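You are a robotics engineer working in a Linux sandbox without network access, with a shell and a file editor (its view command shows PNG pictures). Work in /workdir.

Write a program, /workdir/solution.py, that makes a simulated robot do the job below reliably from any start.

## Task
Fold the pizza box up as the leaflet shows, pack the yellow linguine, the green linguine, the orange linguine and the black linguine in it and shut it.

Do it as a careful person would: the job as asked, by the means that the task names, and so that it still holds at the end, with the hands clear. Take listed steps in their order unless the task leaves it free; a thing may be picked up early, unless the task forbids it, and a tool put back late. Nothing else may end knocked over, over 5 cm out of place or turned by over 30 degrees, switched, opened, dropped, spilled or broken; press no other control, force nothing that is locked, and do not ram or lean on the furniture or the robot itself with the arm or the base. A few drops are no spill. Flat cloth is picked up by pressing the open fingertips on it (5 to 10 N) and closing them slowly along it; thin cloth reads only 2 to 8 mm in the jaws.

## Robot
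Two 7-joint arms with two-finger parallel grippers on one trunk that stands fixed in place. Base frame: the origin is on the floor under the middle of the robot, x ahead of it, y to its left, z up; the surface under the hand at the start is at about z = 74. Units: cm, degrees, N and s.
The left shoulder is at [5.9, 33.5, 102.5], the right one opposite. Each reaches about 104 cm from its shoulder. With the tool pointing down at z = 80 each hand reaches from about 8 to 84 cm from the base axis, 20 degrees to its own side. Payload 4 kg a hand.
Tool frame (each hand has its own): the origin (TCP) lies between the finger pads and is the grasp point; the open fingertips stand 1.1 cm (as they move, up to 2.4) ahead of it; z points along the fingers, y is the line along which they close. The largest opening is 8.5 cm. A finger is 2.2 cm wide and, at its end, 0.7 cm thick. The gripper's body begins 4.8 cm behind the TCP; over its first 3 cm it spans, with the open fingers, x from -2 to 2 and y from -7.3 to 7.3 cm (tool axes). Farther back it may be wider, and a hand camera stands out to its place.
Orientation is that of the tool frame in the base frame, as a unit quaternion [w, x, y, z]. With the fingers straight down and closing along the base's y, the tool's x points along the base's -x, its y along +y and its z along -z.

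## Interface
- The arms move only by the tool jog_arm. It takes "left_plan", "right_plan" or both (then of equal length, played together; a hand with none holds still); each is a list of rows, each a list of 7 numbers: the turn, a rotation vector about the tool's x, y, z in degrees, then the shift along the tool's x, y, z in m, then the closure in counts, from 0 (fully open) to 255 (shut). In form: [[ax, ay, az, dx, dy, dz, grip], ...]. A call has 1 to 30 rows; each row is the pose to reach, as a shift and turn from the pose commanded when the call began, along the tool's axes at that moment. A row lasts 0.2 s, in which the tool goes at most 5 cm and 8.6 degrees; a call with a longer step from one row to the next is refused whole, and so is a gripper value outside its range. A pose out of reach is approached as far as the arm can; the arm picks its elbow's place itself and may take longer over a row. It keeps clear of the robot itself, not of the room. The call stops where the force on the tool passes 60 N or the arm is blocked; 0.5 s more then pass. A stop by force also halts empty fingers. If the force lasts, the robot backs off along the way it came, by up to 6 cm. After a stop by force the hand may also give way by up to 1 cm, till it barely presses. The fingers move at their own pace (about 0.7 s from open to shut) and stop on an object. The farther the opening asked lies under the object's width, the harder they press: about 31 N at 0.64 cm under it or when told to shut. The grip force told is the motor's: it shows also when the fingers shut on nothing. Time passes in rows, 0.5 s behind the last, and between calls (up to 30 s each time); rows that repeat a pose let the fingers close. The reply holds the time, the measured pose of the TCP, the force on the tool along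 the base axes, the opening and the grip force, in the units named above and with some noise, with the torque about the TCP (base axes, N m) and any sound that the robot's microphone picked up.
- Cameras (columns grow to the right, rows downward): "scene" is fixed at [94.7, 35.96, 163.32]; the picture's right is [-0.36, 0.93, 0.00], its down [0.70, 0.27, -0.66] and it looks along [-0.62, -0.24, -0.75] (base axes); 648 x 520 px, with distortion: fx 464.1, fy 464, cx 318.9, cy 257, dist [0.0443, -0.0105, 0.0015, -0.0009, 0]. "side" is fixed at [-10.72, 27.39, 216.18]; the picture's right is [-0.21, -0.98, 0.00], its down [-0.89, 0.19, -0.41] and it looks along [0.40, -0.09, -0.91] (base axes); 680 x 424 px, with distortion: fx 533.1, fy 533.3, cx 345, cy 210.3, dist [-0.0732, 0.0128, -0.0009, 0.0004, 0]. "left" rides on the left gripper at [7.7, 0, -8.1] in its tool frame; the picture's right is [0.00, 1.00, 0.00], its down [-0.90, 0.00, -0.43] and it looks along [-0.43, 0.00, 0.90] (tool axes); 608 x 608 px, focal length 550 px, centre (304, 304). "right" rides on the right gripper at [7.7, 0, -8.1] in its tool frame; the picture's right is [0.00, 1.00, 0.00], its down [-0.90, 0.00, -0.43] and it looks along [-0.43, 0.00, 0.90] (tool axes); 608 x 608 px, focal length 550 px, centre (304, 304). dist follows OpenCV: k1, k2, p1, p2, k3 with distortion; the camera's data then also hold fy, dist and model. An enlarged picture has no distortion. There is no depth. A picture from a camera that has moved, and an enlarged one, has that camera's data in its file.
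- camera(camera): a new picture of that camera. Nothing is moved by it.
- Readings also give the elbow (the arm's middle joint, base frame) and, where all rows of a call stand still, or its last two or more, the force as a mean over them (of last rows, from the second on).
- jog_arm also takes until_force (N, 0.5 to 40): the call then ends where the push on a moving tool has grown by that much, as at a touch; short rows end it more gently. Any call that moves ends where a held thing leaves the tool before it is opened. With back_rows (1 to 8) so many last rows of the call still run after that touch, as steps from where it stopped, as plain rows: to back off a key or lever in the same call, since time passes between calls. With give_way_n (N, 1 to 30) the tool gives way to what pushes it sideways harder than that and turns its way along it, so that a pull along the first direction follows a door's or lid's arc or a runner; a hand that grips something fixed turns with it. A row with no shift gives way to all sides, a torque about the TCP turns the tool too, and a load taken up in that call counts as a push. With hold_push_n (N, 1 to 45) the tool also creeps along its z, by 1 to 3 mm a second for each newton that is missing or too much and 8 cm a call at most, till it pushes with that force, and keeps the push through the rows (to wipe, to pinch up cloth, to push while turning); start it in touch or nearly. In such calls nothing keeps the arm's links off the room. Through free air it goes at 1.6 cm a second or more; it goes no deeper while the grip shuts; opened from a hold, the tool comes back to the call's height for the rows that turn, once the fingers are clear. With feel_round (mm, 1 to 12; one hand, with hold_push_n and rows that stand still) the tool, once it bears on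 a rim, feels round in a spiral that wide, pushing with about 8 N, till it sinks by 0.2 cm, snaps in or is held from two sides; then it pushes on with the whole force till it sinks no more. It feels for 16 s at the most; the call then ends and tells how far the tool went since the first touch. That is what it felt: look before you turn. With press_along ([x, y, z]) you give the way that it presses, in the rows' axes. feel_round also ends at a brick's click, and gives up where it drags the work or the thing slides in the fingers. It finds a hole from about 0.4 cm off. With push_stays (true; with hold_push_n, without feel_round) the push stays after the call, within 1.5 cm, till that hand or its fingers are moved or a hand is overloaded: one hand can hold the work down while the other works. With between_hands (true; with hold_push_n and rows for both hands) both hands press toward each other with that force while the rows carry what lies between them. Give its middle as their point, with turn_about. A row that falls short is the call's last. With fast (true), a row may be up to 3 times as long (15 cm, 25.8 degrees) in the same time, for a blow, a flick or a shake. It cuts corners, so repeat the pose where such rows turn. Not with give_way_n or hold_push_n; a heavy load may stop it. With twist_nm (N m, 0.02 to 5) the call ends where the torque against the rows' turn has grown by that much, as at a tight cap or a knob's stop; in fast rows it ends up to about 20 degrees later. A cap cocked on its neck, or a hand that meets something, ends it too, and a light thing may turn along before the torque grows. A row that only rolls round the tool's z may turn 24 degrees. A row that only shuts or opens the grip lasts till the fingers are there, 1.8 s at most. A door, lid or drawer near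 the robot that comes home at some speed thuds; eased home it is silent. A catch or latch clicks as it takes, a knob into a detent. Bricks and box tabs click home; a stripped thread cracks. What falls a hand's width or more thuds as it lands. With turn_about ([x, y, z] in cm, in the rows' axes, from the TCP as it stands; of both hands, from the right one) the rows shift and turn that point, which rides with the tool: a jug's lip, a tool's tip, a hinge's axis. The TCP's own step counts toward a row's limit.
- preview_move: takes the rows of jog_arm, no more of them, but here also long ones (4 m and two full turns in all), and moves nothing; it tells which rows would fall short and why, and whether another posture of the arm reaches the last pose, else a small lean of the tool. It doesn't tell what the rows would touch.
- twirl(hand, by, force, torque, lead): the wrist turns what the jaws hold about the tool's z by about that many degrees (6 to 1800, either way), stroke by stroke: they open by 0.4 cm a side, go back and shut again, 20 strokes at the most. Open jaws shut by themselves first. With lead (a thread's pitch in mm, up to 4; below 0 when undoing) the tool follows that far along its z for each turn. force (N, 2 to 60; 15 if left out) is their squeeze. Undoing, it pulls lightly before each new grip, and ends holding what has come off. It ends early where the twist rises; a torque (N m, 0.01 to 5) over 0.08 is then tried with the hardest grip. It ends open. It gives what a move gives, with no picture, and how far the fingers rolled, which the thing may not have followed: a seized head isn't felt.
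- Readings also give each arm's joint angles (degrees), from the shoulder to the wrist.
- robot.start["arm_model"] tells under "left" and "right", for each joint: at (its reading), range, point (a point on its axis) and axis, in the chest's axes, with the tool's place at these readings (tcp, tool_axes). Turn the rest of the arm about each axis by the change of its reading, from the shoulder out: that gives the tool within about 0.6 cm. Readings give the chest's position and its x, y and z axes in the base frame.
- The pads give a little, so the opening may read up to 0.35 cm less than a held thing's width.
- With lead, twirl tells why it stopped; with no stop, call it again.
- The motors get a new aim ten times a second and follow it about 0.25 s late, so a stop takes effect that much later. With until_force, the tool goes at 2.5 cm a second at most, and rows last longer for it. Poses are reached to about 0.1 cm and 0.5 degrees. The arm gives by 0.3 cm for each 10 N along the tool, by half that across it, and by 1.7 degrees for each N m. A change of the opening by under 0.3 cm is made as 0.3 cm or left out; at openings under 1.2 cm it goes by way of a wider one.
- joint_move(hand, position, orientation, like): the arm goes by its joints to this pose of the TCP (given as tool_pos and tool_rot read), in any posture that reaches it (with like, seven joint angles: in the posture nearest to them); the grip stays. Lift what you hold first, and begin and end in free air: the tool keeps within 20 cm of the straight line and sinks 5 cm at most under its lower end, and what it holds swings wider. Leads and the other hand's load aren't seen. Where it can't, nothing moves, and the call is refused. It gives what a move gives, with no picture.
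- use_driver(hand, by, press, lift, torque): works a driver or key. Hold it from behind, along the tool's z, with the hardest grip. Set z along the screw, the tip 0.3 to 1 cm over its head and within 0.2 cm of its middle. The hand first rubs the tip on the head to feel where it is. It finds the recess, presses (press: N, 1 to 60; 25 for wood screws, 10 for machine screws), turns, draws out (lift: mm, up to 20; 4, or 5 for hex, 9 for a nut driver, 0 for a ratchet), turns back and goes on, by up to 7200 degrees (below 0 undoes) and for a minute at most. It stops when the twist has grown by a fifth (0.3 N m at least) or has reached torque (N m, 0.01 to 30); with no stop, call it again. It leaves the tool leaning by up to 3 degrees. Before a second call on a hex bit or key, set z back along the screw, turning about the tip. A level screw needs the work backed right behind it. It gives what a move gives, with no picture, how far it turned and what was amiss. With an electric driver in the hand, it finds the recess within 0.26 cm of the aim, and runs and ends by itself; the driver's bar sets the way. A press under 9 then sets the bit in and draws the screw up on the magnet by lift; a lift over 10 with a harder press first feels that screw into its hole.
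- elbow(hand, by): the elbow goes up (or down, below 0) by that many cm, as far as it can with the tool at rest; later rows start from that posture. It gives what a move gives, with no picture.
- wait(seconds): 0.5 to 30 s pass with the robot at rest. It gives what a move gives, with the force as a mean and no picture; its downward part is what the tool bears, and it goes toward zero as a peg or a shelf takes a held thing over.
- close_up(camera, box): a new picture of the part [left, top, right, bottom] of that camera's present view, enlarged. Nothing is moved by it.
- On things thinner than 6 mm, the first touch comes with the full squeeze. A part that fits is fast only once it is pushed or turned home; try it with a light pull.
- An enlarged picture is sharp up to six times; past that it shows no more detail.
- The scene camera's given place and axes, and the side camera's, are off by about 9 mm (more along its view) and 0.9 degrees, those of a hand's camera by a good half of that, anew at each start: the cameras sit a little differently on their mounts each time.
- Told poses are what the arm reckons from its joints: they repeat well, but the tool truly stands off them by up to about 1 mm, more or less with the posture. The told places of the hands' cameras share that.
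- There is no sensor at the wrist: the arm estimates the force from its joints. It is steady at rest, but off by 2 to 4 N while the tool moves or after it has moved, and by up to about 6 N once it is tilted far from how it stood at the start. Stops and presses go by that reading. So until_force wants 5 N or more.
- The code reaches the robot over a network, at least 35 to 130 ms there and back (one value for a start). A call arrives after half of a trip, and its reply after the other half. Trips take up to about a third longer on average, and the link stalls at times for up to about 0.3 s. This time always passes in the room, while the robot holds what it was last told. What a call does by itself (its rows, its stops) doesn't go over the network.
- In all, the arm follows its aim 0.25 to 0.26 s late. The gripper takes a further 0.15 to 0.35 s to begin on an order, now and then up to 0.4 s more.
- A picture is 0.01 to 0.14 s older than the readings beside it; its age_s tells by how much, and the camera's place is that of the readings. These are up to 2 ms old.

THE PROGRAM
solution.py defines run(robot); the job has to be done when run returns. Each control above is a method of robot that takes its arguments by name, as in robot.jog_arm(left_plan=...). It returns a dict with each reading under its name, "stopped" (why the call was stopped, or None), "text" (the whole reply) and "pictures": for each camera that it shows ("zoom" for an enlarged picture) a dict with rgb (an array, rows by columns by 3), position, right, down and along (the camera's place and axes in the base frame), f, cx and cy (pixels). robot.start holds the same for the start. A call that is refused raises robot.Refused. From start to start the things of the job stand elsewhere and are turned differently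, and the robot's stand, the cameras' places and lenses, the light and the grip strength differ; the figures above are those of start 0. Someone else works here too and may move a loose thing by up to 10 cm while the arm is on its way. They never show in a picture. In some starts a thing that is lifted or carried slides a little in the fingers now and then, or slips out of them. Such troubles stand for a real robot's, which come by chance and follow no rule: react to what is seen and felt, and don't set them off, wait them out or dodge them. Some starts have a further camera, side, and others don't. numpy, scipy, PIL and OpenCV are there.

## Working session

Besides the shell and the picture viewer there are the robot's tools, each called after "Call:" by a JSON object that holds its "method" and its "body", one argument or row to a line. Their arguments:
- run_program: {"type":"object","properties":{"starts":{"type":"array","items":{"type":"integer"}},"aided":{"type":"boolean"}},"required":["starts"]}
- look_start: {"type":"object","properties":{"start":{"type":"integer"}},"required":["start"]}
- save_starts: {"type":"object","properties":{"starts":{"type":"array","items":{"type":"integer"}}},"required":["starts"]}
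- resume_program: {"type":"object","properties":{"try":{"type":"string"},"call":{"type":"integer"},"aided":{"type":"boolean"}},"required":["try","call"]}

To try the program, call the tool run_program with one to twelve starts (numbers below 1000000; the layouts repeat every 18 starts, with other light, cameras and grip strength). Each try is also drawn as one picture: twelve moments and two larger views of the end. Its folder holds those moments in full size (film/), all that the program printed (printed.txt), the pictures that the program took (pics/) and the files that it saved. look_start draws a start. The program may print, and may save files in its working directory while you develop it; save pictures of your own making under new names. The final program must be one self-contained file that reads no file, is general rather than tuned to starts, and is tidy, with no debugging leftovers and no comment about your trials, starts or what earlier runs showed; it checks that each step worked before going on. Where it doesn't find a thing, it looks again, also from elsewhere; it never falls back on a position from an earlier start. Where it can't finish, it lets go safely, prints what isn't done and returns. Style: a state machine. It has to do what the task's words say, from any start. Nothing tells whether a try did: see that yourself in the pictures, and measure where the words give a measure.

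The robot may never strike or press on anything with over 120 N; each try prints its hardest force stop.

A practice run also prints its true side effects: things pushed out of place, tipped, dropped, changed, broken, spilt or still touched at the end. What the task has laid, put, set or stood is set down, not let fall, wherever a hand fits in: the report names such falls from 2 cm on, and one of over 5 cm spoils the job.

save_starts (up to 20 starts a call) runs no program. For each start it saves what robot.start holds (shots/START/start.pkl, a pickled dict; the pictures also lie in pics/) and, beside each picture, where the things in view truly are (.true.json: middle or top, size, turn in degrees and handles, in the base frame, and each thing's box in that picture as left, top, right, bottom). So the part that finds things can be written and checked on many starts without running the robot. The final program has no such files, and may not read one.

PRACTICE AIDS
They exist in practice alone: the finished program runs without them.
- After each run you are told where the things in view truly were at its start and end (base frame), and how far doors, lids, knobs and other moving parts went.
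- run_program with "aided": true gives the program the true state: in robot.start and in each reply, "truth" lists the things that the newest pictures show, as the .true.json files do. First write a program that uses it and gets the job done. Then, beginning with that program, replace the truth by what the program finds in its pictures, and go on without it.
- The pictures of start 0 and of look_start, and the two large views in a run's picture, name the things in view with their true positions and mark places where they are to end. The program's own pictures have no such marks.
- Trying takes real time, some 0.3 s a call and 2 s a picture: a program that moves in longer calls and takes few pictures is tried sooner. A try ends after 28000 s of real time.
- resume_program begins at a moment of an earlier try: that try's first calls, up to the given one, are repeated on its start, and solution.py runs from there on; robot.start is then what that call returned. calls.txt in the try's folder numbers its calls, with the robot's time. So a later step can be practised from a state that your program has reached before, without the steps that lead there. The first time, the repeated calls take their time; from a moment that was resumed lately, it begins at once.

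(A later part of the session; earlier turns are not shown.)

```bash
            track = [tips(start.shifted(*(t * change)), (x, 0, 2), -90, lean) for t in np.linspace(0, 1, 7)]
            return [opened(moved(track[0], Z * 5), 2.5), opened(track[0], 2.5), *track, opened(moved(track[-1], Z * 6), 2.5)]
        variants = [(name, lean) for lean in leans(90, -90) for name in SIDES if start.folds[name] > UP]
        over, down, *track, up = poses(arms.choose('right', poses, variants))
        self.go('right', over)
        arms.approach('right', down)
        self.expect(self.guesses)
        arms.jaws('right', 0)
        if arms.width('right') > 0.12:
            arms.stroke('right', track, 0.8, 2, carrying=True)
            self.box = goal.folded(start.folds)
        self.note('slid', 'right')
        arms.jaws('right', 2.5)
        arms.stroke('right', [opened(moved(arms.aim['right'], Z * 6), 2.5)], 1.5)
        self.look('sides' if start.folds['back wall'] < CRACKED else 'tray')
        return self.next_state()

    # -------------------------------------------------------------------------- strokes

    def edge_pose(self, name, reach, height, width, lean):
        edge, out = EDGES[name], PANELS[name].out
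        return pad(self.box, vec(*edge.spot, height) + out * reach, edge.az, 6 * out[:2] + lean, width, out)

    @staticmethod
    def edge_leans(name):
        along = azimuth(PANELS[name].out) + 90
        return leans(along, along + 180)

    def crack_path(self, name, lean, table=0.0):
        edge = EDGES[name]
        arc = [(np.sqrt(edge.depth ** 2 - z ** 2) - edge.push, table + z) for z in np.linspace(0, edge.top, 13)]
        points = [(edge.depth + 0.9, 6), (edge.depth + 0.9, 0.9), (edge.depth + 0.9, 0), (edge.depth + 0.6, table),
                  *arc, (edge.depth + 1, edge.top), (edge.depth + 1, 7)]
        return [self.edge_pose(name, *point, WIDE, lean) for point in points]

    def crack(self, name):
        """Break a flat panel's crease: push a finger pad against its cut edge, and lift the edge by friction."""
        arms, hand = self.arms, STATIONS[EDGES[name].station][0]
        lean = arms.choose(hand, lambda lean: self.crack_path(name, lean), self.edge_leans(name))
        over, near, down, *_ = self.crack_path(name, lean)
        self.go(hand, over)
        arms.approach(hand, near)
        table = arms.feel(hand, down)
        path = self.crack_path(name, lean, np.clip(table, -0.4, 0.3) - 0.08)[3:]
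        self.expect(any_angle(name))
        arms.stroke(hand, path[:-2], 0.4)
        self.note(f'cracked {table:.2f} {np.round(lean)}', hand)
        arms.stroke(hand, path[-2:], 1.5)

    def bend_path(self, name, lean):
        depth, angle = EDGES[name].depth, self.bends[name]

        def point(fold):
            cos, sin = np.cos(np.radians(fold)), np.sin(np.radians(fold))
            if fold < 90:
                return depth * cos + 0.15 * sin - 0.3, max(0.25, 0.15 + depth * sin - 0.95)
            return (depth - 0.95) * cos + 0.15 * sin - 0.3, 0.15 + (depth - 0.95) * sin
        points = [(depth + 0.6, 6), (depth + 0.6, 0.35), *map(point, np.linspace(12, angle, 22)),
                  *map(point, np.linspace(angle, 70, 8)), (depth * 0.34 + 0.8, 7)]
        return [self.edge_pose(name, *p, NARROW, lean) for p in points]

    def bend(self, name):
        """Fold a cracked panel far over and keep it there a while, so that its crease takes a set."""
        arms, hand = self.arms, STATIONS[EDGES[name].station][0]
        path = self.bend_path(name, arms.choose(hand, lambda lean: self.bend_path(name, lean), self.edge_leans(name)))
        self.go(hand, path[0])
        arms.approach(hand, path[1])
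        self.expect(any_angle(name))
        arms.stroke(hand, path[2:24])
        arms.wait(5)
        self.note('bent', hand)
        arms.stroke(hand, path[24:], 1.5)

    def raise_edge(self, name, bend):
        """Crack a panel's crease where that is still needed, and bend the panel over."""
        edge = EDGES[name]
        self.count_try('raising the ' + name)
        if self.box.folds[name] < CRACKED:
            self.get_ready(edge.crack_hold, edge.station)
        if self.box.folds[name] < CRACKED:
            self.crack(name)
            self.look(edge.station)
        if self.box.folds[name] >= CRACKED:
            self.get_ready(edge.bend_hold, edge.station)
            bend(name)
            self.look(edge.station)

    # -------------------------------------------------------------------------- the leaflet's steps

    def side(self):
        def effort(name):
            return self.arms.shortfall('right', self.crack_path(name, vec(0, 0)))
        self.raise_edge(min((name for name in SIDES if self.box.folds[name] <= UP), key=effort), self.bend)
        return self.next_state()

    def ear(self):
        """Sweep an ear of a raised side inward with the shut fingers."""
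        name = next(name for name in EARS if self.box.folds[name] < UP)
        self.count_try('folding the ' + name)
        sx, sy, az = EARS[name]
        hold, station = ('floor, from behind', 'front') if sy > 0 else ('floor, front half', 'sides')
        self.get_ready(hold, station)
        arms, hand, wall = self.arms, STATIONS[station][0], np.radians(80)
        up, inward, along = vec(sx * np.cos(wall), 0, np.sin(wall)), vec(-sx * np.sin(wall), 0, np.cos(wall)), vec(0, sy, 0)
        crease, axes = vec(sx * 8.15, sy * 8.33, 0.15) + up * 2.7, turn(Z * az)

        def point(fold, gap=0.0, height=2.0):
            cos, sin = np.cos(np.radians(fold)), np.sin(np.radians(fold))
            normal = along * sin - inward * cos
            half = 1.1 * abs(axes[:, 0] @ normal) + abs(axes[:, 1] @ normal)
            return *(crease + 3 * (along * cos + inward * sin) + normal * (0.15 + half + gap))[:2], height

        def poses(lean):
            points = [point(0, 1, 6.5), point(0, 1), *map(point, np.linspace(0, 142, 20)),
                      *map(point, np.linspace(142, 75, 7)), point(75, 0.5), point(75, 0.5, 8)]
            return [tips(self.box, p, az, lean) for p in points]
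        path = poses(arms.choose(hand, poses, leans(0, 90, -90, 135)))
        self.go(hand, path[0])
        arms.approach(hand, path[1])
        self.expect(any_angle(name))
        arms.stroke(hand, path[2:22], 1.2)
        arms.wait(5)
        self.note('ear', hand)
        arms.stroke(hand, path[22:], 2)
        self.look(station)
        return self.next_state()

    def inner_wall(self):
        """Crease the inner wall while the front wall still lies on the table."""
        def fold_over(name):
            over = [(19, 6, 20), (19, 0.6, 20), (17.5, 0.6, 20), (16.3, 1.6, 20), (15, 2.4, 20), (13.5, 2.8, 20), (12.3, 2.7, 15),
                    (11.5, 2.3, 10), (11, 1.7, 5), (10.8, 1.2, 0), (10.8, 0.8, 0), (11, 1.7, 5), (12, 3, 15), (14, 4, 20), (16, 7, 20)]
            path = [front_pad(self.box, 0, *p, 0) for p in over]
            self.go('left', path[0])
            self.arms.approach('left', path[1])
            self.expect(any_angle(name))
            self.arms.stroke('left', path[2:-4], 0.7)
            self.arms.wait(5)
            self.note('inner', 'left')
            self.arms.stroke('left', path[-4:])
        self.raise_edge('inner wall', fold_over)
        return self.next_state()

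    def front_wall(self):
        """Raise the front wall, roll the inner wall down over the ears, and press its tabs into the slots."""
        self.count_try('latching the front wall')
        self.get_ready('floor, from behind', 'front')
        arms, x = self.arms, -3.5
        if self.box.folds['front wall'] < 30:
            lift = [(15.2, 7, 10), (15.2, 0.8, 10), (15.2, 0.15, 10), (12.9, 0.15, 10), (12.8, 1, 10), (12.5, 2, 10), (11.9, 3, 12), (11.4, 3, 18)]
        else:
            lift = [(13.8, 7, 28), (13.8, 1.8, 28), (12, 2.2, 28)]
        path = [front_pad(self.box, x, *p, WIDE) for p in (*lift, (10, 3.5, 25), (8.85, 3.7, 30))]
        self.go('left', path[0])
        arms.approach('left', path[1])
        self.expect([LATCHED] + [{'front wall': angle, 'wall top': top, 'inner wall': 86} for angle in (0, 20, 40, 56) for top in (0, 30)])
        try:
            arms.stroke('left', path[2:], 0.5)
            self.note('raised', 'left')
            arms.stroke('left', [front_pad(self.box, x, 8.85, 3.9, 30, 3.9)] * 4)
            for y, z, lean in ((5.4, 4.3, 25), (5.6, 3.6, 20), (6, 2.9, 15), (6.5, 2.4, 10), (7.1, 2, 5), (7.7, 1.8, 0), (8.3, 1.8, 0)):
                width = (8.85 - y) / np.cos(np.radians(lean))
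                arms.stroke('left', [front_pad(self.box, x, 8.85, z - width * np.sin(np.radians(lean)), lean, width)] * 3, 0.5)
            self.note('rolled', 'left')
            if 0.7 < arms.width('left') < 2.5:
                self.press_tabs_home(x)
        finally:
            arms.stroke('left', [front_pad(self.box, x, 9.2, 1.5, 0, width) for width in (2, 3, 4, 5, 6, 7)])
            arms.lift('left', 10)
        self.look('front')
        return self.next_state()

    def press_tabs_home(self, x):
        """While the left hand keeps the rolled wall together, the right presses on its top."""
        arms = self.arms
        arms.jaws('left', 1.3)
        arms.stroke('left', [front_pad(self.box, x, 8.85, 1.5, 0, 1.3)] * 2, 0.5)
        self.let_go('right')
        arms.jaws('left', 1.0, 6)
        self.note('pinched', 'left')
        self.box = self.box.shifted(*(self.box.axes[:2, 1] * (self.box.local(arms.pose('left')[:3])[1] - 8.3)))

        def poses(lean):
            return [tips(self.box, point, 0, lean) for point in ((5.3, -4, 9), (5.3, 8.2, 8), (5.3, 8.2, 6), (5.3, 8.2, 3.6))]
        behind, over, near, down = poses(arms.choose('right', poses, ((8, -28), (14, -22), (4, -36))))
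        arms.travel('right', [behind, over, near])
        clicks = arms.clicks
        arms.stroke('right', [down], 0.2)
        arms.lean_on('right', 42)
        self.note('pressed', 'left', 'right')
        for width in (1.3, 1.7, 0.9, 1.3, 2.0, 0.9, 1.4):
            arms.jaws('left', width, 6)
            if arms.clicks > clicks:
                break
        self.note(f'jaw {width}', 'left', 'right')
        arms.lift('right', 4)
        arms.travel('right', [behind])
        self.stand_back('right')

    def lid_edge(self):
        """Raise a wing or the flap. A wing has to end just short of upright, to slip into the tray and stay there."""
        name = self.low_lid_edges()[0]
        if self.box.folds[name] > UP:
            self.bends[name] = min(self.bends[name] + (WING_RANGE[1] - self.box.folds[name]) / SPRING_BACK, 162)
        self.raise_edge(name, self.bend)
        return self.next_state()

    def get_behind_lid(self, angle):
        via = [tips(self.box, (0, -35, 20), 45, (0, -10)), tips(self.box, (0, -35, 14), 90, (0, -40))]
        start = behind_lid(self.box, angle, 0.3)
        self.go('right', via[0])
        self.arms.travel('right', [via[1], backed(start, 7)])
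        self.arms.stroke('right', [start], 2)

    def leave_lid(self):
        self.arms.settle('right')
        self.arms.travel('right', [backed(self.arms.aim['right'], 6), tips(self.box, (0, -35, 20), 90, (0, -30))])

    def back_wall(self):
        """Lift the lid by its flap, then push the back wall upright from behind."""
        self.count_try('raising the back wall')
        arms = self.arms
        self.get_ready('floor, front half', 'lid')
        self.expect([{'back wall': angle} for angle in (0, 12, 22, 32, 42, 52)])
        if self.box.folds['back wall'] < 15:
            def poses(aside):
                grasp = on_flap(self.box, self.box.folds['back wall'], 3.5, aside)
                return [moved(grasp, Z * 6), grasp, *(on_flap(self.box, angle, 0, aside) for angle in (20, 30, 40, 50, 60, 50, 40, 28))]
            over, grasp, *arc = poses(arms.choose('right', poses, (0, 8, 16)))
            self.go('right', over)
            arms.approach('right', grasp)
            arms.jaws('right', 0)
            self.note('flap pinched', 'right')
            if arms.width('right') < 0.12:
                raise Trouble('the jaws missed the flap')
            arms.stroke('right', arc[:5], 1.5, carrying=True)
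            arms.wait(4)
            arms.stroke('right', arc[5:], 1.5)
            arms.jaws('right', 3.5, 3)
            arms.stroke('right', [backed(arms.aim['right'], 6)], 2)
        self.get_behind_lid(14)
        self.note('behind', 'right')
        arms.stroke('right', [behind_lid(self.box, angle) for angle in (25, 40, 50, 60, 70, 80, 90, 98)], 1.5)
        arms.wait(5)
        arms.stroke('right', [behind_lid(self.box, angle) for angle in (90, 75, 60, 45, 28)], 2.5, 6)
        self.leave_lid()
        self.let_go('left', 12)
        self.look('tray')
        return self.next_state()

    def pack(self):
        arms = self.arms
        colour = next(colour for colour in SLOTS if colour not in self.packed)
        self.count_try(f'packing the {colour} linguine')
        nest, others = self.find_nest(colour)

        def room(az):
            fingers = [nest + side * 4.4 * heading(az + 90) for side in (1, -1)]
            return min([np.linalg.norm((finger - other)[:2]) for finger in fingers for other in others] + [6.0])
        pick = max(np.arange(-105, 16, 5), key=lambda az: room(az) - 0.003 * abs(az + 45))
        goal, put = self.box.world((*SLOTS[colour], CARD)), self.box.yaw - 45

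        def poses(lean):
            def at(point, height, az, width):
                return round_nest(vec(*point[:2], self.box.z + height), az, lean, width)
            return [at(nest, 6, pick, 7.6), at(nest, 1, pick, 7.6), at(nest, 5.8, pick, 4.8), at(goal, 5.8, put, 4.8),
                    at(goal, CARD + 0.1, put, 4.8), at(goal, 9, put, 6.3)]
        over, down, up, across, low, away = poses(arms.choose('left', poses, (0, 10, 20, 30, 38)))
        self.go('left', over)
        arms.approach('left', down)
        arms.jaws('left', 4.8)
        self.note('gripped', 'left')
        arms.stroke('left', [up, across], 2.5, 8, carrying=True)
        arms.stroke('left', [low], 0.4, until_force=6, carrying=True)
        self.note('low', 'left')
        arms.jaws('left', 6.3, 3)
        arms.travel('left', [away])
        self.packed.append(colour)
        self.look('tray')
        return self.next_state()

    def shut(self):
        """Push the lid over, tuck its flap in behind the front wall, and press it home."""
        self.count_try('shutting the lid')
        arms, box = self.arms, self.box

        def push_lid(*angles, stride):
            if arms.stroke('right', [behind_lid(box, angle) for angle in angles], stride, until_force=16):
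                raise Trouble('the lid jams')
        self.go('left', tips(box, (0, 7.7, 8), -90, (0, 45)))
        arms.approach('left', tips(box, (0, 7.7, 5.8), -90, (0, 45)))
        arms.feel('left', tips(box, (0, 7.7, 4.6), -90, (0, 45)))
        arms.lean_on('left', 12)
        self.get_behind_lid(min(box.folds['back wall'], 50) - 12)
        self.expect([SHUT])
        push_lid(*range(40, 140, 10), 142, stride=0.5)
        self.note('142', 'right')
        arms.settle('left')
        arms.stroke('left', [moved(arms.aim['left'], Z * 0.8)], 0.5)
        arms.settle('left')
        arms.travel('left', [tips(box, (0, 11.5, 5.3), -90, (0, 60))])
        push_lid(150, 158, 166, stride=0.4)
        self.note('166', 'right')
        arms.stroke('left', [tips(box, (0, y, 5), -90, (0, 60)) for y in (9.2, 7.8)], 0.3)
        self.note('tucked', 'left')
        push_lid(171, stride=0.3)
        self.note('171', 'right')
        arms.travel('left', [tips(box, (0, 11, 5.3), -90, (0, 60)), tips(box, (0, 15, 10), -90, (0, 50))])
        push_lid(177, 183, stride=0.3)
        arms.wait(6)
        self.note('183', 'right')
        arms.stroke('right', [behind_lid(box, 172)], 0.3)
        self.leave_lid()
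        arms.wait(10)
        self.look('tray')
        return self.next_state()

    def finish(self):
        for hand in HANDS:
            self.stand_back(hand)
        return 'done'

    def recover(self, trouble):
        raise trouble


class GiveUp(Exception):
    """The job cannot be finished."""


def run(robot):
    Job(robot).run()
E
sed -i 's/^import re$/import re\nfrom collections import Counter\nfrom typing import NamedTuple/' src/10_geom.py
cat > dev/mock.py <<'E'
"""kinematic dry run: python3 dev/mock.py  -> reach / clearance table"""
import glob, pickle, sys, copy
for f in sorted(glob.glob('/workdir/src/*.py')): exec(open(f).read())
np.set_printoptions(suppress=True, linewidth=200)
def box_pts(x, y, z): 
    g = [np.linspace(a, b, max(2, int((b - a) / 1.2) + 1)) for a, b in (x, y, z)]
    return np.stack(np.meshgrid(*g), -1).reshape(-1, 3)
def hand_boxes(w):   # tool frame, z from TCP
    L = finger_length(w); h = w / 2; k = 6.4 + 0.9 * w / 8.5
    B = [((-1.1, 1.1), (h, h + 1.3), (L - 4.6, L)), ((-1.1, 1.1), (-h - 1.3, -h), (L - 4.6, L)),
         ((-2, 2), (-h - 3.3, h + 3.3), (L - 6.5, L - 4.6)), ((-2, 2), (-k, k), (-8.5, L - 6.5)), ((-3.8, 3.8), (-3.8, 3.8), (-16, -6.5)),
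         ((-5.7, -3.3), (-2, 2), (-12.6, -8.6)), ((6.5, 10), (-1.8, 1.8), (-12.1, -8.6)), ((3, 8.2), (-5, 5), (-17.6, -13.6)), ((-4.4, 4.4), (-4.4, 4.4), (-31, -16))]
    return B
def seg_dist(a, b, c, d):
    t = np.linspace(0, 1, 9)[:, None]; P, Q = a + (b - a) * t, c + (d - c) * t
    return np.linalg.norm(P[:, None] - Q[None], axis=-1).min()
class Robot:
    class Refused(Exception): pass
    def __init__(s, k):
        s.start = pickle.load(open(f'/workdir/shots/{k}/start.pkl', 'rb')); s.m = s.start['arm_model']; s.c = np.array(s.start['chest position'])
        s.q = {h: np.array(s.m[h]['at'], float) for h in HANDS}; s.w = dict.fromkeys(HANDS, 8.5); s.stat = {}; s.tag = ''; s.job = None; s.t = 0; s.n = 0
        s.cmd = {h: s.fk(h, s.q[h])[:2] for h in HANDS}
    def fk(s, h, q):
        m = s.m[h]; R, t = np.eye(3), s.c.copy(); P, A = [], []
        for p, a, at, v in zip(m['point'], m['axis'], m['at'], q):
            p, a = np.array(p), unit(np.array(a)); P.append(R @ p + t); A.append(R @ a); r = turn(a * (v - at)); t = t + R @ (p - r @ p); R = R @ r
        return R @ np.array(m['tcp']) + t, R @ np.array(m['tool_axes']).T, np.array(P), np.array(A)
    def ik(s, h, q, p, R):
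        lo, hi = np.array(s.m[h]['range']).T
        for _ in range(14):
            tp, tR, P, A = s.fk(h, q); e = np.concatenate([(p - tp) / 30, np.radians(rotvec(R @ tR.T))])
            if np.abs(e).max() < 1e-3: return q, True
            J = np.vstack([np.cross(A, tp - P).T / 30, A.T]); d = np.degrees(J.T @ np.linalg.solve(J @ J.T + 1e-4 * np.eye(6), e))
            J[:, ((q <= lo) & (d < 0)) | ((q >= hi) & (d > 0))] = 0; d = np.degrees(J.T @ np.linalg.solve(J @ J.T + 1e-4 * np.eye(6), e))
            q = np.clip(q + d * min(1, 15 / np.abs(d).max()), lo, hi)
        return q, np.abs(e).max() < 0.01
    def arm_gap(s, qs):
        S = []
        for h in HANDS:
            tp, tR, P, A = s.fk(h, qs[h]); S.append([(P[1], P[3]), (P[3], P[5]), (P[5], tp - 16 * tR[:, 2])])
        return min(seg_dist(*a, *b) for a in S[0] for b in S[1])
    def hand_gap(s):
        (pl, Rl), (pr, Rr) = s.cmd['left'], s.cmd['right']
        if np.linalg.norm(pl - pr) > 40: return 20
        P = (np.vstack([box_pts(*b) for b in hand_boxes(s.w['left'])]) @ Rl.T + pl - pr) @ Rr
        return min(np.linalg.norm(np.maximum(np.maximum(np.array(b)[:, 0] - P, P - np.array(b)[:, 1]), 0), axis=1).min() for b in hand_boxes(s.w['right']))
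    def rec(s, key, v, sign=1):
        d = s.stat.setdefault(s.tag, {}); d[key] = sign * min(sign * v, sign * d.get(key, v))
    def reply(s, text=''):
        r = dict(stopped=None, text=text, time=s.t); s.n += 1
        for h in HANDS:
            tp, tR, P, A = s.fk(h, s.q[h])
            r.update({h + '_tool_pos': tp, h + '_tool_rot': np.roll(Rotation.from_matrix(tR).as_quat(), 1), h + '_grip_width': max(s.w[h], 0.3) if s.w[h] != 8.5 * (1 - 238 / 255) else 1.4, h + '_joint angles': s.q[h], h + '_elbow': P[3]})
        return r
    def targets(s, h, rows):
        p, R = s.cmd[h]; return [(p + R @ np.array(r[3:6]) * 100, R @ turn(r[:3]), 8.5 * (1 - r[6] / 255)) for r in rows]
    def jog_arm(s, left_plan=None, right_plan=None, **k):
        h, rows = ('left', left_plan) if left_plan else ('right', right_plan); assert len(rows) <= 30
        for i, (p, R, w) in enumerate(s.targets(h, rows)):
            assert np.linalg.norm(p - s.cmd[h][0]) < 5.01 and np.linalg.norm(rotvec(R @ s.cmd[h][1].T)) < 8.61, 'step too long'
            s.q[h], ok = s.ik(h, s.q[h], p, R); s.cmd[h] = p, R; s.w[h] = w; s.t += 0.2
            if not ok: return s.reply(f'out of reach row {i + 1} {h} {np.round(s.q[h])}')
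            if i % 2 == 0 or i == len(rows) - 1:
                s.rec('arm', s.arm_gap(s.q)); s.rec('hand', s.hand_gap()); s.rec('j7', abs(s.q[h][6]), -1); s.rec('j3', abs(s.q[h][2]), -1); s.rec('j5', abs(s.q[h][4]), -1)
                C = s.job.box.local(np.array([(x, y, z) for b in hand_boxes(w) for x in b[0] for y in b[1] for z in b[2]]) @ R.T + p)
                s.rec('far', (C[:, 0] - 0.3 * C[:, 2])[C[:, 2] < 28].max(initial=0), -1); s.rec('low', C[16:, 2].min())
        return s.reply()
    def preview_move(s, left_plan=None, right_plan=None):
        h, rows = ('left', left_plan) if left_plan else ('right', right_plan); q = dict(s.q)
        for p, R, w in s.targets(h, rows):
            q[h], ok = s.ik(h, q[h], p, R)
            if not ok or s.arm_gap(q) < 14: s.stat.setdefault(s.tag, {})['prev'] = s.stat.get(s.tag, {}).get('prev', 0) + 1; return s.reply('no')
        return s.reply('every row is in reach')
    def elbow(s, hand, by):
        for _ in range(60):
            tp, tR, P, A = s.fk(hand, s.q[hand]); n = np.linalg.svd(np.vstack([np.cross(A, tp - P).T / 30, A.T]))[2][-1]
            c = [s.ik(hand, s.q[hand] + g * 3 * n, *s.cmd[hand])[0] for g in (0, 1, -1)]; z = [s.fk(hand, q)[2][3][2] for q in c]
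            s.q[hand] = c[int(np.argmax(z))]
            if np.argmax(z) == 0: break
        return s.reply()
    def wait(s, seconds): s.t += seconds; return s.reply()
class MockJob(Job):
    def view(s, hand): return None
    def read_table(s, views): s.box, s.work_place = s.first, s.goal
    def read_mount(s, hand, views): pass
    def read_box(s, views):
        g = s.guesses; k = list(g[0])
        if len(k) > 1: s.box = s.box.folded(g[0])
        elif k:
            a = s.box.folds[k[0]]; s.box = s.box.folded({k[0]: 40 if k[0] == 'back wall' else 84 if a > 5 or 'ear' in k[0] else 22})
        return True
    def find_nest(s, colour):
        N = [vec(*s.board, 75) + 6.1 * heading(a) for a in (20, 110, 200, 290)][len(s.packed):]
        s.view_from('left', N[0] + Z * 26, -45, 8); return N[0], N[1:]
def trial(k, first, goal, board, verbose=False):
    r = Robot(k); j = r.job = MockJob(r); j.first, j.goal, j.board = Box(*first, 74), Box(*goal, 74), board; st = 'find'; err = ''
    try:
        while st != 'done': r.tag = st; st = getattr(j, st)()
    except (Trouble, GiveUp, AssertionError) as e:
        import traceback; err = f'FAIL {st} {e} ' + str([f.name for f in traceback.extract_tb(e.__traceback__)][1:]) + str({h: np.round(r.q[h]).tolist() for h in HANDS})
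    out = []
    for key, sg in (('arm', 1), ('hand', 1), ('far', -1), ('low', 1), ('j7', -1), ('j3', -1), ('j5', -1), ('prev', -1)):
        v = [(sg * d[key], t) for t, d in r.stat.items() if key in d]
        if v: v = min(v); out.append(f'{key} {sg * v[0]:.1f} {v[1]}')
    if verbose:
        for t, d in r.stat.items(): print('   ', t, {a: round(float(b), 1) for a, b in d.items()})
    return f'{k} {first} {goal} ' + '; '.join(out) + ' ' + err
CASES = [(0, (38, -6.5, 13), (39, -14, 0), (36, 30)), (2, (47.7, -26.6, -28), (48, -26, 0), (45.6, 7.8)), (4, (37.6, -21, -17), (40, -25, 4), (46.7, 11)), (5, (62.4, -21.8, -23), (51, -23, 0), (56, 10)),
         (8, (51.5, -4, 20), (46, -14, 0), (48, 27)), (13, (34.5, -23, 0), (39, -20, 0), (33, 16)), (16, (57.2, -24.3, -24), (50, -25, -4), (52, 8)), (3, (52, -17.5, -24), (48, -16, 0), (58, 17))]
if __name__ == '__main__':
    from multiprocessing import Pool
    if len(sys.argv) > 1: print(trial(*CASES[int(sys.argv[1])], True))
    else: print('\n'.join(Pool(4).starmap(trial, CASES)))
E
nproc; time python3 dev/mock.py
```

```text
2
0 (38, -6.5, 13) (39, -14, 0) arm 17.5 front_wall; hand 0.7 lid_edge; far 16.4 side; low 1.7 back_wall; j7 175.0 shut; j3 72.0 find; j5 131.8 side 
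2 (47.7, -26.6, -28) (48, -26, 0) arm 17.5 front_wall; hand 0.7 lid_edge; far 16.4 side; low 1.7 back_wall; j7 148.8 inner_wall; j3 68.3 find; j5 54.0 shut 
4 (37.6, -21, -17) (40, -25, 4) arm 14.0 side; hand 0.0 side; far 20.1 pack; low 1.7 back_wall; j7 175.0 side; j3 75.5 find; j5 72.7 side; prev 1.0 side 
5 (62.4, -21.8, -23) (51, -23, 0) arm 17.5 front_wall; hand 0.7 lid_edge; far 16.4 side; low 1.7 back_wall; j7 153.5 inner_wall; j3 69.0 find; j5 56.1 shut 
8 (51.5, -4, 20) (46, -14, 0) arm 17.5 front_wall; hand 0.7 lid_edge; far 16.4 side; low 1.7 back_wall; j7 168.0 inner_wall; j3 53.3 shut; j5 72.5 back_wall 
13 (34.5, -23, 0) (39, -20, 0) arm 16.0 side; hand 0.4 side; far 16.8 place; low 1.7 back_wall; j7 175.0 side; j3 67.3 shut; j5 83.2 ear 
16 (57.2, -24.3, -24) (50, -25, -4) arm 17.5 front_wall; hand 0.7 lid_edge; far 16.4 side; low 1.7 back_wall; j7 148.6 find; j3 83.4 find; j5 41.5 back_wall 
3 (52, -17.5, -24) (48, -16, 0) arm 17.5 front_wall; hand 0.7 lid_edge; far 20.7 pack; low 1.7 back_wall; j7 163.0 inner_wall; j3 50.1 shut; j5 64.8 shut 
real	0m36.027s
user	1m10.511s
sys	0m0.183s
```

```bash
cd /workdir && ls && ls src dev && wc -l src/* dev/*.py
```

```text
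__pycache__
dev
m.jpg
m.png
m0.jpg
m1.jpg
m2.jpg
m2.png
m3.jpg
pics
runs
shots
solution.py
src
src_old
start0
dev:
base.py
build.sh
e1.py
e2.py
e3.py
e_close.py
flat.npy
lib.py
log.sh
m_res.py
m_truth.py
mock.py
mont.py
ortho.py
ov.py
show.sh
t_cal.py
t_cal2.py
t_cal3.py
t_cal4.py
t_cal5.py
t_flat.py
t_lay.py
t_looks.py
t_outline.py
t_plan.py
tail.py

src:
10_geom.py
20_blank.py
30_vision.py
40_arms.py
50_job.py
    45 src/10_geom.py
   125 src/20_blank.py
   254 src/30_vision.py
   196 src/40_arms.py
   649 src/50_job.py
   251 dev/base.py
    22 dev/e1.py
    34 dev/e2.py
    18 dev/e3.py
    34 dev/e_close.py
    13 dev/lib.py
    20 dev/m_res.py
    17 dev/m_truth.py
   113 dev/mock.py
    12 dev/mont.py
    14 dev/ortho.py
    18 dev/ov.py
    21 dev/t_cal.py
    23 dev/t_cal2.py
    11 dev/t_cal3.py
    13 dev/t_cal4.py
    22 dev/t_cal5.py
    17 dev/t_flat.py
    17 dev/t_lay.py
    12 dev/t_looks.py
     2 dev/t_outline.py
    18 dev/t_plan.py
    83 dev/tail.py
  2074 total
```

```bash
cd /workdir && cat src/10_geom.py src/20_blank.py
```

```text
"""Fold a pizza box from its flat blank, pack four nests of linguine in it and shut it.

Lengths are in cm and angles in degrees. The box frame has its origin on the table under the middle of the
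box's floor, y toward the front wall and z up; "near" is its -x side and "far" its +x side.
"""
import re
from collections import Counter
from typing import NamedTuple

import cv2
import numpy as np
from scipy import ndimage
from scipy.spatial.transform import Rotation

X, Y, Z = np.eye(3)
HANDS = ('left', 'right')


def vec(*values):
    return np.array(values, float)


def heading(az):
    return vec(np.cos(np.radians(az)), np.sin(np.radians(az)), 0)


def azimuth(v):
    return float(np.degrees(np.arctan2(v[1], v[0])))


def wrap(angle):
    return (angle + 180) % 360 - 180


def turn(rotvec):
    """The matrix of a rotation vector given in degrees."""
    return cv2.Rodrigues(np.radians(np.asarray(rotvec, float)))[0]


def rotvec(matrix):
    return np.degrees(Rotation.from_matrix(matrix).as_rotvec())


def unit(v):
    return v / np.maximum(np.linalg.norm(v, axis=-1, keepdims=True), 1e-9)


# ---------------------------------------------------------------------------------------------- the blank

CARD = 0.3


class Panel:
    """A panel of the flat blank: it hangs on its parent by a crease through `crease`, and reaches out along `out`."""

    def __init__(self, parent, crease, out, outline):
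        self.parent = parent
        self.crease = vec(*crease, CARD / 2)
        self.out = vec(*out, 0)
        self.axis = np.cross(self.out, Z)
        self.outline = np.array(outline, float)

    def mirrored(self, parent):
        return Panel(parent, self.crease[:2] * (-1, 1), self.out[:2] * (-1, 1), self.outline[::-1] * (-1, 1))


def symmetric(half):
    return half + [(-x, y) for x, y in half[::-1]]


def make_panels():
    side = Panel('floor', (8.15, 0), (1, 0), [(8.15, -8.3), (12.4, -8.3), (12.4, 8.35), (8.15, 8.35)])
    front_ear = Panel('far side', (0, 8.35), (0, 1), [(8.42, 8.35), (12.2, 8.35), (12.2, 11.95), (11.25, 13.87), (8.42, 13.87)])
    back_ear = Panel('far side', (0, -8.3), (0, -1), [(8.42, -13.32), (11.25, -13.32), (12.2, -11.4), (12.2, -8.3), (8.42, -8.3)])
    wing = Panel('lid', (7.7, 0), (1, 0), [(7.7, -28.45), (11.2, -27.15), (11.2, -17.4), (10.55, -16.05), (9.85, -15.0), (9.0, -14.1), (8.2, -13.6), (7.7, -13.55)])
    return {
        'floor': Panel(None, (0, 0), (0, 1), symmetric([(8.15, -8.6), (8.15, 8.65)])),
        'far side': side,
        'near side': side.mirrored('floor'),
        'far front ear': front_ear,
        'near front ear': front_ear.mirrored('near side'),
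        'far back ear': back_ear,
        'near back ear': back_ear.mirrored('near side'),
        'front wall': Panel('floor', (0, 8.65), (0, 1), symmetric([(8.3, 8.65), (8.3, 13.0)])),
        'wall top': Panel('front wall', (0, 13.0), (0, 1), symmetric([(7.85, 13.0), (7.85, 13.7)])),
        'inner wall': Panel('wall top', (0, 13.7), (0, 1),
                            symmetric([(7.85, 13.7), (7.58, 17.7), (6.25, 17.7), (6.05, 18.0), (2.9, 18.0), (2.7, 17.7)])),
        'back wall': Panel('floor', (0, -8.6), (0, -1), symmetric([(8.15, -12.92), (8.15, -8.6)])),
        'lid': Panel('back wall', (0, -12.92), (0, -1), symmetric([(7.7, -29.15), (7.7, -12.92)])),
        'far wing': wing,
        'near wing': wing.mirrored('lid'),
        'flap': Panel('lid', (0, -29.15), (0, -1), symmetric([(6.1, -32.6), (7.2, -29.15)])),
    }


PANELS = make_panels()
NAMES = list(PANELS)
GRID, GRID_CORNER = 20, vec(-14, -35)


def make_labels():
    """A map of the flat blank that holds each panel's number, and -1 beside the blank."""
    labels = np.full((55 * GRID, 28 * GRID), -1, np.int32)
    for k, panel in enumerate(PANELS.values()):
        cv2.fillPoly(labels, [np.round(((panel.outline - GRID_CORNER) * GRID - 0.5) * 16).astype(np.int32)], k, shift=4)
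    return labels


LABELS = make_labels()


def label_at(points):
    cell = np.clip(((points[..., :2] - GRID_CORNER) * GRID), 0, (LABELS.shape[1] - 1, LABELS.shape[0] - 1)).astype(int)
    return LABELS[cell[..., 1], cell[..., 0]]


def make_rim(spacing=0.4):
    """Points along the cut edges: the panel's number, the place and the direction that leads off the panel."""
    owner, place, outward = [], [], []
    for k, panel in enumerate(PANELS.values()):
        for a, b in zip(panel.outline, np.roll(panel.outline, -1, axis=0)):
            length = np.linalg.norm(b - a)
            along = (b - a) / length
            off = vec(along[1], -along[0])
            count = int(length / spacing)
            for s in (np.arange(count) - (count - 1) / 2) * spacing + length / 2:
                if label_at(a + along * s + off * 0.08) < 0:
                    owner.append(k)
                    place.append([*(a + along * s), CARD / 2])
                    outward.append([*off, 0])
    return np.array(owner), np.array(place), np.array(outward)


RIM_OWNER, RIM_PLACE, RIM_OUT = make_rim()


class Box:
    """Where the box stands (x, y, yaw, on a table at height z) and how far each panel is folded."""

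    def __init__(self, x, y, yaw, z, folds=None):
        self.x, self.y, self.yaw, self.z = float(x), float(y), float(yaw), float(z)
        self.folds = dict.fromkeys(NAMES, 0.0) if folds is None else dict(folds)
        self.origin = vec(x, y, z)
        self.axes = turn(Z * yaw)

    def shifted(self, dx=0.0, dy=0.0, dyaw=0.0):
        return Box(self.x + dx, self.y + dy, self.yaw + dyaw, self.z, self.folds)

    def folded(self, folds):
        return Box(self.x, self.y, self.yaw, self.z, {**self.folds, **folds})

    def world(self, point):
        return self.origin + np.asarray(point, float) @ self.axes.T

    def local(self, point):
        return (np.asarray(point, float) - self.origin) @ self.axes

    def gap(self, other):
        """How far the ends of the blank lie from those of the other."""
        ends = [(0, 15, 0), (0, -30, 0)]
        return float(np.linalg.norm((self.world(ends) - other.world(ends))[:, :2], axis=1).max())

    def frames(self):
        """For each panel, the rotation and the shift that take it from the flat blank to the room."""
        frames = {}
        for name, panel in PANELS.items():
            R, t = frames.get(panel.parent, (self.axes, self.origin))
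            fold = turn(panel.axis * self.folds[name])
            frames[name] = R @ fold, t + R @ (panel.crease - fold @ panel.crease)
        return np.array([R for R, _ in frames.values()]), np.array([t for _, t in frames.values()])
```

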